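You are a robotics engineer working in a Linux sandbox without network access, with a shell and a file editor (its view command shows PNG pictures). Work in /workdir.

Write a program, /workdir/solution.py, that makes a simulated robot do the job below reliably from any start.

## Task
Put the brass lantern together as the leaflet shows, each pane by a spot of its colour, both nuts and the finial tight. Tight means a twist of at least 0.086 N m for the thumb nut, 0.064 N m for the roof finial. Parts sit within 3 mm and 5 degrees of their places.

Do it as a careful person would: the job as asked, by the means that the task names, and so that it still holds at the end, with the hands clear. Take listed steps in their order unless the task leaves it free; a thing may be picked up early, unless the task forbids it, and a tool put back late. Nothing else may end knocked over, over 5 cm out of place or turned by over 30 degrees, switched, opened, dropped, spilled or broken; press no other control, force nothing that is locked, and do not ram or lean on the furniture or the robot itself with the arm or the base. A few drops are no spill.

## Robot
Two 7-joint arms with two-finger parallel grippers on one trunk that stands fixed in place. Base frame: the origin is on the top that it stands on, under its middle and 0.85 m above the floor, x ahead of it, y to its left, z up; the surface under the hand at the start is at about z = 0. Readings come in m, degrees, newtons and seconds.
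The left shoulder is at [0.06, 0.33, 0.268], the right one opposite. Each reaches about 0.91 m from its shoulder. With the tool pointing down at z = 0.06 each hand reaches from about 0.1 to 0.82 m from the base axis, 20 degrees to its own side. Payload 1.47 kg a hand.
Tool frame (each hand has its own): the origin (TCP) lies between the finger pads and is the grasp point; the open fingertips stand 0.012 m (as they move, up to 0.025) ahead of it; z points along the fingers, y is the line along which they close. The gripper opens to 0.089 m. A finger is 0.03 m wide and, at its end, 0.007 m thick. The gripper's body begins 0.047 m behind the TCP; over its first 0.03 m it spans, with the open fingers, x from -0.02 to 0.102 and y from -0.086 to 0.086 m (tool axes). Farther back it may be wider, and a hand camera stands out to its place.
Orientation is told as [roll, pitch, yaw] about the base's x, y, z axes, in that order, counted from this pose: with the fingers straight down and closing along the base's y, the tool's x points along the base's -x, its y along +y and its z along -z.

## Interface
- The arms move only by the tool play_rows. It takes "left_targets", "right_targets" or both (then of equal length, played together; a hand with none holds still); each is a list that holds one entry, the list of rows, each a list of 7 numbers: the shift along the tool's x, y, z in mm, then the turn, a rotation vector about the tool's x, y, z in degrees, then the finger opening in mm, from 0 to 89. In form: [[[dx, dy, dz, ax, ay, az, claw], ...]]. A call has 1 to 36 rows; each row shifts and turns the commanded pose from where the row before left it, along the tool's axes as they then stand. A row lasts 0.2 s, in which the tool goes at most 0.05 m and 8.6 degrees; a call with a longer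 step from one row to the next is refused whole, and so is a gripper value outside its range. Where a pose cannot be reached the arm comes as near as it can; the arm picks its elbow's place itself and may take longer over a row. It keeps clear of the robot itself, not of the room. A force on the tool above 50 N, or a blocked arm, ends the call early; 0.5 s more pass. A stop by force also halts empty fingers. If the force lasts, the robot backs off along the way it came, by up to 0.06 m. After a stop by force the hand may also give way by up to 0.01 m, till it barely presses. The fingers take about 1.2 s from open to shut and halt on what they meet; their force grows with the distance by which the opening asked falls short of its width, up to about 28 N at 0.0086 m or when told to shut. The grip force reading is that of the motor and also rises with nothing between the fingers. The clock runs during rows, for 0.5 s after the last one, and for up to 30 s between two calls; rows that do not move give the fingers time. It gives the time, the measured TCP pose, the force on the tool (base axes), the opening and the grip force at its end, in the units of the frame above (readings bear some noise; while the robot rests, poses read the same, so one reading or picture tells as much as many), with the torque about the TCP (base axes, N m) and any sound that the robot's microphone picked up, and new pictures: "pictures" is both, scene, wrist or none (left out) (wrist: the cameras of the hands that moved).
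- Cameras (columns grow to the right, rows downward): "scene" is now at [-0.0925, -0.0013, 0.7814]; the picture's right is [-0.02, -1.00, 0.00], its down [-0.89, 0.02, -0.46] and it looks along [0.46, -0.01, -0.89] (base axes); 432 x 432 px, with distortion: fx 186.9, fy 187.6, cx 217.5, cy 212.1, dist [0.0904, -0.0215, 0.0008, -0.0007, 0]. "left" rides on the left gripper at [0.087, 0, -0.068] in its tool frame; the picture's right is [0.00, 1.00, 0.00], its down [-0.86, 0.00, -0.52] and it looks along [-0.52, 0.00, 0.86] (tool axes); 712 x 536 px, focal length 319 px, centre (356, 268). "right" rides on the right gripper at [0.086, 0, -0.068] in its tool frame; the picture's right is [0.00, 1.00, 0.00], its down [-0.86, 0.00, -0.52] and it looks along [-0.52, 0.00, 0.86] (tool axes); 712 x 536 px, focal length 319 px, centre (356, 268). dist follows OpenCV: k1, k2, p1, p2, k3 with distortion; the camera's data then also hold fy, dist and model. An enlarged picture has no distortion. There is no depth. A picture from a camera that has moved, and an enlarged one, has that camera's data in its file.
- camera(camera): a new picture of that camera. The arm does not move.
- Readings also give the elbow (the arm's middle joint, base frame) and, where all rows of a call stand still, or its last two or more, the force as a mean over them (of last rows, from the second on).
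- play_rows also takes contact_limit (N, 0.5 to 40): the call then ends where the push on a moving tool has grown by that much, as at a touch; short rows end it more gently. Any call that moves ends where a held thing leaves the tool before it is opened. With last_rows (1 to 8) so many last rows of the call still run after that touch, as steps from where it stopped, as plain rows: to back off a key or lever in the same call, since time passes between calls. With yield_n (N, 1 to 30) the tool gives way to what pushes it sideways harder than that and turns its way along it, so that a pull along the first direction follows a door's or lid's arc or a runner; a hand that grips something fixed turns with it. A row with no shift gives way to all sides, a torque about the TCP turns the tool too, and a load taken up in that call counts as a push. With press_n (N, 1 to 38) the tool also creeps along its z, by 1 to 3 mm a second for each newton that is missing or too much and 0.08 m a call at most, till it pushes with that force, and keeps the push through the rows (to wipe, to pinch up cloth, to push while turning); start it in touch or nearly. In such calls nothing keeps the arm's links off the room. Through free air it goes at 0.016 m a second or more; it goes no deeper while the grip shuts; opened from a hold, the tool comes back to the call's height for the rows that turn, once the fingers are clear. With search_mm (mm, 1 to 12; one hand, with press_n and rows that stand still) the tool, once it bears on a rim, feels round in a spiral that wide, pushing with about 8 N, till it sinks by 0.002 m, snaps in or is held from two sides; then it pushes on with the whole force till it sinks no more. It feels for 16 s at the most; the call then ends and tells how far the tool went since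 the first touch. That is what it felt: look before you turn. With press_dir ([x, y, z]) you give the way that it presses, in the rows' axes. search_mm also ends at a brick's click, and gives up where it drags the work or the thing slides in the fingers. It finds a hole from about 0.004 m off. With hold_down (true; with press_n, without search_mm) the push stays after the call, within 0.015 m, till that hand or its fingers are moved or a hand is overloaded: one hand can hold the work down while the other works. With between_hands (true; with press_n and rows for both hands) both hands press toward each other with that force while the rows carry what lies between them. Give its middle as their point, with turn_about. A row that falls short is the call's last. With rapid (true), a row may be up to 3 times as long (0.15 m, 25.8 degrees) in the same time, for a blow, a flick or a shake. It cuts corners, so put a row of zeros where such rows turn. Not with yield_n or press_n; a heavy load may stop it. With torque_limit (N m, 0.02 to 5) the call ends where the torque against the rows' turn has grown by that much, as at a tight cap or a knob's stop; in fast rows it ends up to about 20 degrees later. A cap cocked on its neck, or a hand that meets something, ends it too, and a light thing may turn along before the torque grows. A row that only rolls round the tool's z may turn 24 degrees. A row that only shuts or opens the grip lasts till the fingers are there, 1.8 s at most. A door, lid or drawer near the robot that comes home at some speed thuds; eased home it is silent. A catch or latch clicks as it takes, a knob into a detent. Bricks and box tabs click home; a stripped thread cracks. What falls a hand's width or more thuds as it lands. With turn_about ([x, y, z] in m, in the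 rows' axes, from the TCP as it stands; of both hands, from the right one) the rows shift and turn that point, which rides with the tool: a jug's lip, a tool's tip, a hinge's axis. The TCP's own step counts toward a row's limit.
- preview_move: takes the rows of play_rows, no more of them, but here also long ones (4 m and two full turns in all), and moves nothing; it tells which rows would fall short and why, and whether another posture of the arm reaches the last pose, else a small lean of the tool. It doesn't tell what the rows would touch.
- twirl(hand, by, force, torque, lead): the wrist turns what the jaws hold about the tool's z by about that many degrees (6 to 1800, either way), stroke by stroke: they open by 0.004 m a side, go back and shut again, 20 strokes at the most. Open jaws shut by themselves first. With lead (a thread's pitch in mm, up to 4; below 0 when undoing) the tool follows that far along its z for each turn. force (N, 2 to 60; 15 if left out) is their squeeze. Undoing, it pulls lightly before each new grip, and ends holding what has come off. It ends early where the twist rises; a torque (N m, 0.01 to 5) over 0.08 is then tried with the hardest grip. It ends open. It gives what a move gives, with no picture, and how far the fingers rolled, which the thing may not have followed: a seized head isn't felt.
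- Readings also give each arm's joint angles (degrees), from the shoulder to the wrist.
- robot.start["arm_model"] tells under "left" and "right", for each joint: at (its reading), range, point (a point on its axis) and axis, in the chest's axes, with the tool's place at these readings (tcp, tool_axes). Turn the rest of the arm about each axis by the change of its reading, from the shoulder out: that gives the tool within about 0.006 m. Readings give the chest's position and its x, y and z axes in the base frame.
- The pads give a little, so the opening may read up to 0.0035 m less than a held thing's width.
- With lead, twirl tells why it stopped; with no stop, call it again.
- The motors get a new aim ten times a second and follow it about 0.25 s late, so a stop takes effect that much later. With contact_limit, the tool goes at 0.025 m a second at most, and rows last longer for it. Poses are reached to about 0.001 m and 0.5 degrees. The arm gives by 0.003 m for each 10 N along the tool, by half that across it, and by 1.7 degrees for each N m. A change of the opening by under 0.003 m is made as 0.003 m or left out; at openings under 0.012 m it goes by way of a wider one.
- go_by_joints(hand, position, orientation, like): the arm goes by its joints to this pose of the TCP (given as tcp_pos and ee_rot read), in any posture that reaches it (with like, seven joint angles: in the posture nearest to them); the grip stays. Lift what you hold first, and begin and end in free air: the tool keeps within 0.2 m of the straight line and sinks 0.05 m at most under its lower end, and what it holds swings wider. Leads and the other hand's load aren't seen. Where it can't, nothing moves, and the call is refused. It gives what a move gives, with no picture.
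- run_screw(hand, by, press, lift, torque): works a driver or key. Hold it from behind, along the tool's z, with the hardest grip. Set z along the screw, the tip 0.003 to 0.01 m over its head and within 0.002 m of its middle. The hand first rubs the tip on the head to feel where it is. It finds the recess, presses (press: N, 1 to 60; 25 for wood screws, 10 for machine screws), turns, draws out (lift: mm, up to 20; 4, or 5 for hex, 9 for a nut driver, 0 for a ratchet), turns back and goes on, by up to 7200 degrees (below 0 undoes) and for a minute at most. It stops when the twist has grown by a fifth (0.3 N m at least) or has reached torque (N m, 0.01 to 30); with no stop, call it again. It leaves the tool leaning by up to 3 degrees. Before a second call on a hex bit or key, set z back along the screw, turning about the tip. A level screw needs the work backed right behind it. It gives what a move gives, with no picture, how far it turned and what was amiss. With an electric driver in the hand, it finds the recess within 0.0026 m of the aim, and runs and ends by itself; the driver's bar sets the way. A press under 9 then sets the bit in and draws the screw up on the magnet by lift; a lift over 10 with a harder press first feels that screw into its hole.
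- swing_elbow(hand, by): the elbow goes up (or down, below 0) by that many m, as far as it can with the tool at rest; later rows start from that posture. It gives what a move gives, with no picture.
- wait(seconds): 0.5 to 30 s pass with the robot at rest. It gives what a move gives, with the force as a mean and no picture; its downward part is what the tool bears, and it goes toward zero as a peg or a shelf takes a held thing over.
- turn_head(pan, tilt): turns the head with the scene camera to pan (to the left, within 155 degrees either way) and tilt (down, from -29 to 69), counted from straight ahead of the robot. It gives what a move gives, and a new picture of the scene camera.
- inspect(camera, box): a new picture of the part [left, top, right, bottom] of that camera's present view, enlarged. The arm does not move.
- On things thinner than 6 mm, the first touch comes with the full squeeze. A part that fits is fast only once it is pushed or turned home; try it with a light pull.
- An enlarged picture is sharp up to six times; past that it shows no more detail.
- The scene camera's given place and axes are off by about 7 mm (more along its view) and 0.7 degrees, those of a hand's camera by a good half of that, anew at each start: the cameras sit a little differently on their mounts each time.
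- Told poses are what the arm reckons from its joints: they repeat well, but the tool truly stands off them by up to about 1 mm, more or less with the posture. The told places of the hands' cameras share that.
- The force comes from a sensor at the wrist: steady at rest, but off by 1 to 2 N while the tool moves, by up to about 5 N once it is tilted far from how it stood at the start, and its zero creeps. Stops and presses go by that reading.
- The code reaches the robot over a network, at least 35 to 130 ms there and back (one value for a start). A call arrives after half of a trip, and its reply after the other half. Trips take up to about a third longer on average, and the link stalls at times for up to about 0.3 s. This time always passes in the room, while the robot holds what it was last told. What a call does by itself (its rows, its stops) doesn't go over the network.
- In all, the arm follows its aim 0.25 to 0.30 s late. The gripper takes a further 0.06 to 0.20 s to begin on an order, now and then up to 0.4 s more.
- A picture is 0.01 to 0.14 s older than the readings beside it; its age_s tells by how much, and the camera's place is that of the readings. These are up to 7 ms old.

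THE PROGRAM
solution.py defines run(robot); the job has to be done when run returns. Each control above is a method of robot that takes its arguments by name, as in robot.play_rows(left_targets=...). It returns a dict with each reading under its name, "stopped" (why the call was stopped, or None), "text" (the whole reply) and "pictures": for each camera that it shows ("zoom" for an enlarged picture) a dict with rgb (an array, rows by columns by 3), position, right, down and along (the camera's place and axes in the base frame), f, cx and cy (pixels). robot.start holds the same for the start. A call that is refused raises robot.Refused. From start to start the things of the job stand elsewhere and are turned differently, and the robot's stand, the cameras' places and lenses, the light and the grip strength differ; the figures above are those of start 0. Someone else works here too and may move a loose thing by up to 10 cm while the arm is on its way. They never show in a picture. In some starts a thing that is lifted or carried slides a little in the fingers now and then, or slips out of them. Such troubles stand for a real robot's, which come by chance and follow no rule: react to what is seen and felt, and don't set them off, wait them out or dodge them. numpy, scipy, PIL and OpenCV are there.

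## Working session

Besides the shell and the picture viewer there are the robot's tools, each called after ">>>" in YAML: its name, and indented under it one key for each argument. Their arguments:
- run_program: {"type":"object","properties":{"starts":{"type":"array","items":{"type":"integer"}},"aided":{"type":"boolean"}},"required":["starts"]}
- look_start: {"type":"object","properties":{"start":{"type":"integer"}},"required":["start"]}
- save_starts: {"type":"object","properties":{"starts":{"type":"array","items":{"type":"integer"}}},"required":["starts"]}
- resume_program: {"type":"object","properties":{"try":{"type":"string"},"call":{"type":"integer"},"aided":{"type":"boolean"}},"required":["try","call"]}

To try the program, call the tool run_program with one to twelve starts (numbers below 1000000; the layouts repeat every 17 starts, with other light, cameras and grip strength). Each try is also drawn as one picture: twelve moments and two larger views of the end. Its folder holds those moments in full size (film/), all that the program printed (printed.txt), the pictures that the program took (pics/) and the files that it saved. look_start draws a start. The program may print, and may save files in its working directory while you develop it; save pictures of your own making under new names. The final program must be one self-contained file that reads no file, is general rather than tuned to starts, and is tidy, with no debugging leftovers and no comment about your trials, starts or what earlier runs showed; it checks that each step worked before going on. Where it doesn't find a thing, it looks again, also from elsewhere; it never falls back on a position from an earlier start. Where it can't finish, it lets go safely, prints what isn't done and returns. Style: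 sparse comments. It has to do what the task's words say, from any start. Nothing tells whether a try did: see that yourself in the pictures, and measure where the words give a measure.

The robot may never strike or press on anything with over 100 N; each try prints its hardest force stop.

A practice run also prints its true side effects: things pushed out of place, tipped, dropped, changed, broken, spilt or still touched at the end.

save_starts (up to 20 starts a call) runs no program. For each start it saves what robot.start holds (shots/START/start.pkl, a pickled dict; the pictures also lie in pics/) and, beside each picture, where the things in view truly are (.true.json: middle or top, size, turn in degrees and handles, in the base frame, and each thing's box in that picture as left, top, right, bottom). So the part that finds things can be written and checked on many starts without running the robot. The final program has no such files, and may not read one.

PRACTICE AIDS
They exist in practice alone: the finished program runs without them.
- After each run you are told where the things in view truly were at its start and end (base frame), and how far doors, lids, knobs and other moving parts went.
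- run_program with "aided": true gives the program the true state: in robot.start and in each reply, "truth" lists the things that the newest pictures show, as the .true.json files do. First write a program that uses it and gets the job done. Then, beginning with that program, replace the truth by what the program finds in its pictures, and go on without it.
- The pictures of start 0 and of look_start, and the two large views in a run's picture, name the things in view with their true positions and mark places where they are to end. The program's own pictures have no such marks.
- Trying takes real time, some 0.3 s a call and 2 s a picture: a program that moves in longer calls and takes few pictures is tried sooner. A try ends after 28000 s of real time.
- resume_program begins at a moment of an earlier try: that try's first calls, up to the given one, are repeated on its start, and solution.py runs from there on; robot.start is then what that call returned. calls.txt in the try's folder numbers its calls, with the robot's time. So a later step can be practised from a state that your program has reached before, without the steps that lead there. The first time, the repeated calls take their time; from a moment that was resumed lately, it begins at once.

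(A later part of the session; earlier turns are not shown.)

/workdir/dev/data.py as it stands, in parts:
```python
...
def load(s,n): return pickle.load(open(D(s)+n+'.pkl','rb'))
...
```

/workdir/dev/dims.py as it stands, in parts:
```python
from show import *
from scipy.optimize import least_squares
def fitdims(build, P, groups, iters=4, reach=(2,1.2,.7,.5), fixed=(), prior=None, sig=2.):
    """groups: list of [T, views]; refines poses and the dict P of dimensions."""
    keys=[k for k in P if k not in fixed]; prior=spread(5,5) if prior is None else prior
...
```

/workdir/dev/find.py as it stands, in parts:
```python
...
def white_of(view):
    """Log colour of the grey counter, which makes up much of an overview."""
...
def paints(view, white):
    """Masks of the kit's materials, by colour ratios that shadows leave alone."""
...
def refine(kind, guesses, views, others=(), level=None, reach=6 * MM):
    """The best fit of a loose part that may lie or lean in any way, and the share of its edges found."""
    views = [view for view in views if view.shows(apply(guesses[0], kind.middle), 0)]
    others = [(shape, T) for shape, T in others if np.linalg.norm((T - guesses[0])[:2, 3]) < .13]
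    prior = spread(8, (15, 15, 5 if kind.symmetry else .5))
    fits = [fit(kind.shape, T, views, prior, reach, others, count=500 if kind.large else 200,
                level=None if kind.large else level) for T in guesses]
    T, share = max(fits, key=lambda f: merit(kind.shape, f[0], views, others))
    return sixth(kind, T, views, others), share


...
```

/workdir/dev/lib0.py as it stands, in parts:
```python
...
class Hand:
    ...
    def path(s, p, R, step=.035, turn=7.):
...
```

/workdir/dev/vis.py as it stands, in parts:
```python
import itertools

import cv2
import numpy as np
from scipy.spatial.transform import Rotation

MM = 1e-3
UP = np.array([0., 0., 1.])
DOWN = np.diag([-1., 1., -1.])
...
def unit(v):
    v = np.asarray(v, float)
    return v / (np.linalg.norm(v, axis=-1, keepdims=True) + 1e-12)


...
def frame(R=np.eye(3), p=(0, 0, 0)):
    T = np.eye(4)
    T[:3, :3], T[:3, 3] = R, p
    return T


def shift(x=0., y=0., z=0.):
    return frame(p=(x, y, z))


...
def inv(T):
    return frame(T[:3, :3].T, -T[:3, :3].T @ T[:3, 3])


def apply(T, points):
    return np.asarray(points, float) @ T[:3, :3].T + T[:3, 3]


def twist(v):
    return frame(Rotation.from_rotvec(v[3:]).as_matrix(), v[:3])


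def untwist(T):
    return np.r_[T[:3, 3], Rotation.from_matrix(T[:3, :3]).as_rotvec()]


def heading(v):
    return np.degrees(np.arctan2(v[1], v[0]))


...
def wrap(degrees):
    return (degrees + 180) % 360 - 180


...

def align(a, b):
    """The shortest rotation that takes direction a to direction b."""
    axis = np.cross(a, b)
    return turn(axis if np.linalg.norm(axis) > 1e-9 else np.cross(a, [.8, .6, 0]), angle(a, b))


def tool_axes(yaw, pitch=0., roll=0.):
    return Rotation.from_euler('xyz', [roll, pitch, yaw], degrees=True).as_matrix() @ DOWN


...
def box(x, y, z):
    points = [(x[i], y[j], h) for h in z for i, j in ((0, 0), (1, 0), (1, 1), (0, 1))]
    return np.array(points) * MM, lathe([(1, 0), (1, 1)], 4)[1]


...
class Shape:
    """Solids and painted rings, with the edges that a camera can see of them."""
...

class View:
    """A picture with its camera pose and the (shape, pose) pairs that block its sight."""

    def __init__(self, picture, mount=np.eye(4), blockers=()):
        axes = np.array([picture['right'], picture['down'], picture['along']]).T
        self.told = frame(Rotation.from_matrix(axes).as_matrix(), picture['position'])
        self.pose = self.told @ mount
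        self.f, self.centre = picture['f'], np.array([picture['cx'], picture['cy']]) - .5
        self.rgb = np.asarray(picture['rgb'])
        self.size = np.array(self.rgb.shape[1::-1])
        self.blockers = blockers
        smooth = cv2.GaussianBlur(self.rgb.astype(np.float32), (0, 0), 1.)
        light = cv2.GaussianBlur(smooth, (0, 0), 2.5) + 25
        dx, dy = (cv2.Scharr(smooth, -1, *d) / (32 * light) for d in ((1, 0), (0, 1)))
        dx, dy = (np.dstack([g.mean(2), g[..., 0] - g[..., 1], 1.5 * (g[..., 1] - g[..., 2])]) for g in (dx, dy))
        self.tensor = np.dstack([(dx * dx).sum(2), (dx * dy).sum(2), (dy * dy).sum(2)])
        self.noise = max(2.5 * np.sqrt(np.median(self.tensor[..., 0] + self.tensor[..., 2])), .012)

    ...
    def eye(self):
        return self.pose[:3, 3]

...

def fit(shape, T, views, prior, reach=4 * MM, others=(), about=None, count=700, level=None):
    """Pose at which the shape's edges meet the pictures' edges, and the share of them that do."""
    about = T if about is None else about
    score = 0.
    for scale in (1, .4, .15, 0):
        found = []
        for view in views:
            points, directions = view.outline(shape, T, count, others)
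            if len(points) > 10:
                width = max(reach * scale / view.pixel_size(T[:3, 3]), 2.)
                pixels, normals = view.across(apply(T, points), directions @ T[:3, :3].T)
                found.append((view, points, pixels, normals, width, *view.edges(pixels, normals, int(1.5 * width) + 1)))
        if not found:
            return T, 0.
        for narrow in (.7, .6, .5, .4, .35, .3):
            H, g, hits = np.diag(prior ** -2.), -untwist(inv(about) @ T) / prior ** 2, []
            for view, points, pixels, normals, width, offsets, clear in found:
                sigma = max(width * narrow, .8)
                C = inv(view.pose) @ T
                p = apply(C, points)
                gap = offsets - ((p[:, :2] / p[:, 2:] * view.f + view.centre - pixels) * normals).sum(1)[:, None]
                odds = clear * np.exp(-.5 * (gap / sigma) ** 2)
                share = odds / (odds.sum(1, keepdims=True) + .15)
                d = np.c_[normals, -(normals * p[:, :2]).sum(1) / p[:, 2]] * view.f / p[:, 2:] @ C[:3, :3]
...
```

View /workdir/runs/009_start0/film.png

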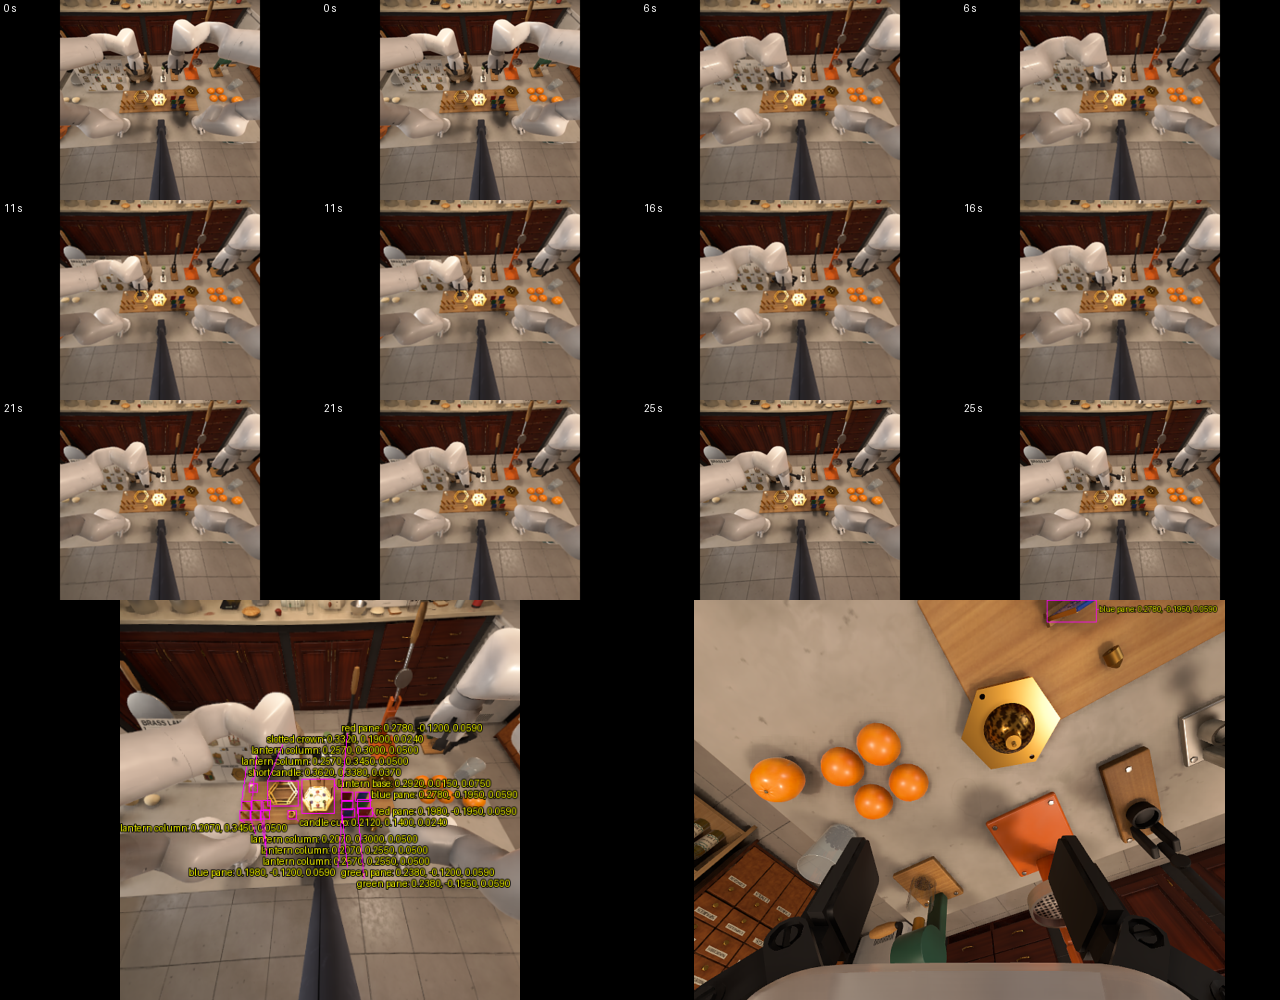

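```bash
cd /workdir/dev && python - <<'E'
s=open('vis.py').read()
s=s.replace('''def fit(shape, T, views, prior, reach=4 * MM, others=(), about=None, count=700, level=None):
    """Pose at which the shape's edges meet the pictures' edges, and the share of them that do."""
    about = T if about is None else about
    score = 0.
''','''def fit(shape, T, views, prior, reach=4 * MM, others=(), pivot=np.eye(4), level=None, count=500):
    """Pose near T at which the shape's edges meet the pictures' edges, and the share of them that do.

    `prior` is the spread of T in the frame `pivot`; `level` gives the height of the ground that the shape rests on.
    """
    R = pivot[:3, :3].T
    slack = np.block([[R, R @ np.cross(np.eye(3), pivot[:3, 3]).T], [0 * R, R]]) / prior[:, None]
    expected, score = T, 0.
''')
s=s.replace("H, g, hits = np.diag(prior ** -2.), -untwist(inv(about) @ T) / prior ** 2, []","H, g, hits = slack.T @ slack, -slack.T @ (untwist(inv(expected @ pivot) @ T @ pivot) / prior), []")
s=s.replace("import itertools\n","import functools\nimport itertools\n").replace("from scipy.spatial.transform","from scipy.optimize import least_squares\nfrom scipy.spatial import cKDTree\nfrom scipy.spatial.transform")
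s=s.replace('''def align(a, b):''','''def apart(A, B):
    """Distance and angle between two poses."""
    step = untwist(inv(A) @ B)
    return np.linalg.norm(step[:3]), np.degrees(np.linalg.norm(step[3:]))


def align(a, b):''')
open('vis.py','w').write(s)
s=open('find.py').read()
s=s.replace("""    fits = [fit(kind.shape, T, views, prior, reach, others, count=500 if kind.large else 200,
                level=None if kind.large else level) for T in guesses]""","""    fits = [fit(kind.shape, T, views, prior, reach, others, shift(*kind.middle), None if kind.large else level,
                500 if kind.large else 200) for T in guesses]""")
open('find.py','w').write(s)
E
python - <<'E'
import sys; sys.path.insert(0,'/workdir/dev')
from vis import *
P=twist(np.array([.01,.02,.05,.3,.5,-.2])); R=P[:3,:3].T
A=np.block([[R, R @ np.cross(np.eye(3), P[:3, 3]).T], [0 * R, R]]); d=np.array([1,2,3,4,-5,6])*1e-5
print(A@d, untwist(inv(P)@twist(d)@P))
E
cat > arm.py <<'E'
from find import *

# ---------------------------------------------------------------- the arms

SHUT = 0.
WIDE = 89 * MM


class Setback(Exception):
    """A step did not go as planned."""


def fingertip(width):
    """How far the fingertips stand ahead of the TCP."""
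    return np.sqrt(.055 ** 2 - (width / 2 - .0089) ** 2) - .03


def hand_blocks(width):
    """Blocks that hold one half of the hand, each as (low, high) corners in the tool frame."""
    y, z = width / 2, fingertip(width)
    return np.array([[(-.016, y, z - .04), (.016, y + .0065, z)],
                     [(-.009, y, z - .04), (.009, y + .0135, z - .009)],
                     [(-.012, y - .002, z - .06), (.012, y + .022, z - .036)],
                     [(-.012, y - .002, z - .07), (.012, y + .036, z - .048)],
                     [(-.015, 0, z - .1), (.015, .056 + .34 * width, z - .06)],
                     [(-.028, 0, -.08), (.028, .05, -.047)],
                     [(-.039, 0, -.2), (.039, .05, -.07)],
                     [(-.06, 0, -.13), (0, .02, -.086)],
                     [(0, 0, -.11), (.11, .022, -.06)]])


@functools.cache
def hand_shape(width_mm, blocks=9):
    halves = hand_blocks(width_mm * MM)[:blocks].transpose(0, 2, 1) / MM
    return Shape(*(box(x, ys, z) for x, y, z in halves for ys in (y, -y[::-1])))


class Arm:
    def __init__(self, robot, name):
        self.robot, self.name, self.side = robot, name, 1 if name == 'left' else -1
        model = robot.start['arm_model'][name]
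        chest = frame(np.transpose(robot.start['chest axes']), robot.start['chest position'])
        self.zero, self.limits = np.radians(model['at']), np.radians(model['range']).T + [[.07], [-.07]]
        self.points, self.axes = apply(chest, model['point']), unit(model['axis']) @ chest[:3, :3].T
        self.home = chest @ frame(Rotation.from_matrix(np.transpose(model['tool_axes'])).as_matrix(), model['tcp'])
        self.shoulder = self.points[1]
        self.mount, self.white = np.eye(4), None
        self.aim, self.claw, self.holding = np.eye(4), WIDE, None
        self.read(robot.start)

    def forward(self, joints):
        """Tool pose, and a point and the direction of each joint's axis."""
        R, t, points, axes = np.eye(3), np.zeros(3), [], []
        turns = Rotation.from_rotvec(self.axes * (joints - self.zero)[:, None]).as_matrix()
        for step, point, axis in zip(turns, self.points, self.axes):
            points.append(R @ point + t)
            axes.append(R @ axis)
            R, t = R @ step, t + R @ (point - step @ point)
        return frame(R, t) @ self.home, np.array(points), np.array(axes)

    def solve(self, T, seed=None):
        """Joint angles that reach T with the elbow up, or None."""
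        if seed is None:
            azimuth = heading(T[:3, 3] - .2 * T[:3, 2] - self.shoulder)
            level = align(T[:3, 2], -UP) @ T[:3, 0]
            seed = np.radians([-self.side * azimuth, -20, 0, 120, 0, 70, wrap(self.side * (heading(level) - azimuth))])
        joints = seed.copy()
        for _ in range(60):
            P, points, axes = self.forward(joints)
            error = np.r_[(T - P)[:3, 3], .3 * Rotation.from_matrix(T[:3, :3] @ P[:3, :3].T).as_rotvec()]
            J = np.vstack([np.cross(axes, P[:3, 3] - points).T, .3 * axes.T])
            inverse = J.T @ np.linalg.inv(J @ J.T + 1e-4 * np.eye(6))
            step = inverse @ error - (np.eye(7) - inverse @ J) @ (joints * [0, 0, .5, 0, .15, 0, 0])
            joints += step * min(1, .3 / np.abs(step).max())
            joints[:6] = joints[:6].clip(*self.limits[:, :6])
            if np.abs(step).max() < .003:
                break
        joints[6] = np.radians(wrap(np.degrees(joints[6])))
        return joints if np.linalg.norm(error) < MM and abs(joints[6]) < self.limits[1, 6] else None

    def links(self, joints):
        """Points along the middle of the wrist and forearm, and of the upper arm and foot."""
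        T, points, axes = self.forward(joints)
        wrist, elbow = points[5], points[3]
        bend = wrist - axes[4] * (axes[4] @ (wrist - elbow))
        fore = [apply(T, [0, 0, -.1]), points[6], wrist, bend, elbow]
        upper = [elbow, self.shoulder, self.shoulder * [1, 1, 0]]
        return [np.vstack([np.linspace(a, b, 8) for a, b in zip(line, line[1:])]) for line in (fore, upper)]

    def read(self, reply):
        roll, pitch, yaw = reply[self.name + '_ee_rot']
        self.pose = frame(tool_axes(yaw, pitch, roll), reply[self.name + '_tcp_pos'])
        self.width, self.joints = reply[self.name + '_width'], np.radians(reply[self.name + '_joint angles'])
        self.force = np.array(reply[self.name + '_ft_force'])
        off, turned = apart(self.aim, self.pose)
        if reply['stopped'] or off > 1.5 * MM or turned > 1:
            self.aim = self.pose
        if self.holding and self.width < max(self.holding - 8 * MM, .4 * MM):
            self.holding = None
            raise Setback('the part slipped out of the fingers')
        return reply

    def call(self, control, **arguments):
        try:
            return self.read(getattr(self.robot, control)(**arguments))
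        except self.robot.Refused as refusal:
            self.aim = self.pose
            raise Setback(str(refusal))

    def play(self, steps, **options):
        rows = [[*(step[:3] / MM), *np.degrees(step[3:]), self.claw / MM] for step in steps]
        return self.call('play_rows', **{self.name + '_targets': [np.array(rows).tolist()]}, **options)

    def line(self, T, pace=.03, touch=None):
        """Go straight to T. With `touch` (N), stop at a contact and return False."""
        start, whole = self.aim, untwist(inv(self.aim) @ T)
        count = int(max(np.linalg.norm(whole[:3]) / pace, np.degrees(np.linalg.norm(whole[3:])) / 7)) + 1
        poses = [start @ twist(whole * k / count) for k in range(count + 1)]
        for k in range(0, count, 36):
            part = poses[k:k + 37]
            self.aim = part[-1]
            reply = self.play([untwist(inv(a) @ b) for a, b in zip(part, part[1:])],
                              **({'contact_limit': touch} if touch else {}))
            if reply['stopped'] and touch:
                return False
            if reply['stopped'] or apart(self.pose, part[-1])[0] > 6 * MM:
                raise Setback(reply['stopped'] or 'the arm fell short')
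        return True

    def jump(self, T, joints):
        self.aim = T
        angles = Rotation.from_matrix(T[:3, :3] @ DOWN).as_euler('xyz', degrees=True)
        reply = self.call('go_by_joints', hand=self.name, position=T[:3, 3].tolist(), orientation=angles.tolist(),
                          like=np.degrees(joints).tolist())
        if reply['stopped']:
            raise Setback(reply['stopped'])

    def fingers(self, opening):
        self.claw, self.holding = min(opening, WIDE), None
        self.play([np.zeros(6)])

    def view(self, box):
        picture = self.robot.inspect(camera=self.name, box=box)['pictures']['zoom']
        view = View(picture, self.mount, [(hand_shape(round(self.width / MM), 6), self.pose)])
        if self.white is None:
            self.white = white_of(view)
        view.masks = paints(view, self.white)
        return view

    def zoom(self, points, margin=12 * MM):
        """An enlarged picture of the place where these points are."""
        camera = self.robot.start['pictures'][self.name]
        held = inv(self.home) @ camera_pose(camera)
        p = apply(inv(self.pose @ held @ self.mount), points)
        centre, depth = np.array([camera['cx'], camera['cy']]), p[:, 2:].clip(.03)
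        low, high = ((p[:, :2] - margin) / depth).min(0), ((p[:, :2] + margin) / depth).max(0)
        half = centre * np.clip(((high - low) / 2 * camera['f'] / centre).max(), 1 / 6, 1)
        middle = ((low + high) / 2 * camera['f'] + centre).clip(half, 2 * centre - half)
        return self.view(np.r_[middle - half, middle + half].round().astype(int).tolist())
E
python - <<'E'
s=open('vis.py').read()
s=s.replace('''class View:''','''def camera_pose(picture):
    axes = np.transpose([picture['right'], picture['down'], picture['along']])
    return frame(Rotation.from_matrix(axes).as_matrix(), picture['position'])


class View:''')
s=s.replace('''        axes = np.array([picture['right'], picture['down'], picture['along']]).T
        self.told = frame(Rotation.from_matrix(axes).as_matrix(), picture['position'])
''','''        self.told = camera_pose(picture)
''')
open('vis.py','w').write(s)
E
python - <<'E'
import sys,pickle,time; sys.path.insert(0,'/workdir/dev')
from arm import *
np.set_printoptions(precision=3,suppress=True,linewidth=150)
class R: start=pickle.load(open('/workdir/shots/0/start.pkl','rb'))
for n in ('left','right'):
    a=Arm(R,n); print(fingertip(.0888),fingertip(0),a.shoulder,a.forward(a.joints)[1])
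    for yaw,pitch,roll in ((0,0,0),(90,0,0),(180,0,0),(-90,0,0),(0,58,0),(90,58,0),(180,58,0),(-90,58,0),(0,-58,0),(180,-58,0),(90,-58,0)):
        T=frame(tool_axes(yaw,pitch,roll),(.3,0.,.05)); t=time.process_time(); q=a.solve(T)
        print(n,yaw,pitch,None if q is None else (np.degrees(q).round(0),a.links(q)[0][:,2].min().round(3),a.links(q)[0][:,0].max().round(3)),round(time.process_time()-t,3))
E
```

```text
[-1.23095269e-05  2.63586641e-05  2.27823698e-05  1.02477114e-05
 -2.24672834e-05  8.42033585e-05] [-1.23094430e-05  2.63585101e-05  2.27823186e-05  1.02477114e-05
 -2.24672834e-05  8.42033585e-05]
0.012008927622589934 0.024275132427291228 [0.06  0.33  0.268] [[0.06  0.33  0.268]
 [0.06  0.33  0.268]
 [0.008 0.372 0.553]
 [0.054 0.351 0.565]
 [0.365 0.2   0.503]
 [0.365 0.2   0.503]
 [0.433 0.165 0.406]]
left 0 0 (array([  54.,    8.,    0.,  142.,   -0.,   31., -126.]), np.float64(0.15), np.float64(0.3)) 0.002
left 90 0 (array([ 54.,   8.,   0., 142.,  -0.,  31., -36.]), np.float64(0.15), np.float64(0.3)) 0.002
left 180 0 (array([ 54.,   8.,  -0., 142.,  -0.,  31.,  54.]), np.float64(0.15), np.float64(0.3)) 0.002
left -90 0 (array([ 54.,   8.,  -0., 142.,  -0.,  31., 144.]), np.float64(0.15), np.float64(0.3)) 0.002
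left 0 58 (array([  33.,   41.,    4.,   99.,   28.,   91., -157.]), np.float64(0.103), np.float64(0.472)) 0.004
left 90 58 (array([  36.,    9.,    0.,  154.,  116.,   49., -163.]), np.float64(0.103), np.float64(0.3)) 0.008
left 180 58 (array([ 80.,  14.,  -2., 147., -90.,  55., 157.]), np.float64(0.103), np.float64(0.215)) 0.004
left -90 58 (array([ 68.,  47.,  -2.,  88., -19., 100., 162.]), np.float64(0.103), np.float64(0.3)) 0.004
left 0 -58 (array([ 80.,  14.,  -2., 147., -90.,  55., -23.]), np.float64(0.103), np.float64(0.215)) 0.006
left 180 -58 (array([33., 41.,  4., 99., 28., 91., 23.]), np.float64(0.103), np.float64(0.472)) 0.004
left 90 -58 (array([ 68.,  47.,  -2.,  88., -19., 100., -18.]), np.float64(0.103), np.float64(0.3)) 0.003
0.012008927622589934 0.024275132427291228 [ 0.06  -0.33   0.268] [[ 0.06  -0.33   0.268]
 [ 0.06  -0.33   0.268]
 [ 0.003 -0.401  0.547]
 [ 0.043 -0.371  0.563]
 [ 0.319 -0.153  0.555]
 [ 0.319 -0.153  0.555]
 [ 0.377 -0.105  0.458]]
right 0 0 (array([  54.,    8.,    0.,  142.,   -0.,   31., -126.]), np.float64(0.15), np.float64(0.3)) 0.002
right 90 0 (array([ 54.,   8.,   0., 142.,  -0.,  31., 144.]), np.float64(0.15), np.float64(0.3)) 0.003
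right 180 0 (array([ 54.,   8.,   0., 142.,  -0.,  31.,  54.]), np.float64(0.15), np.float64(0.3)) 0.002
right -90 0 (array([ 54.,   8.,   0., 142.,  -0.,  31., -36.]), np.float64(0.15), np.float64(0.3)) 0.002
right 0 58 (array([  33.,   41.,    4.,   99.,   28.,   91., -156.]), np.float64(0.103), np.float64(0.472)) 0.005
right 90 58 (array([ 68.,  47.,  -2.,  88., -19., 100., 162.]), np.float64(0.103), np.float64(0.3)) 0.004
right 180 58 (array([ 80.,  14.,  -2., 147., -90.,  55., 157.]), np.float64(0.103), np.float64(0.215)) 0.005
right -90 58 (array([  36.,    9.,    0.,  154.,  116.,   49., -163.]), np.float64(0.103), np.float64(0.3)) 0.005
right 0 -58 (array([ 80.,  14.,  -2., 147., -90.,  55., -23.]), np.float64(0.103), np.float64(0.215)) 0.004
right 180 -58 (array([33., 41.,  4., 99., 28., 91., 24.]), np.float64(0.103), np.float64(0.472)) 0.002
right 90 -58 (array([ 36.,   9.,   0., 154., 116.,  49.,  17.]), np.float64(0.103), np.float64(0.3)) 0.007
```

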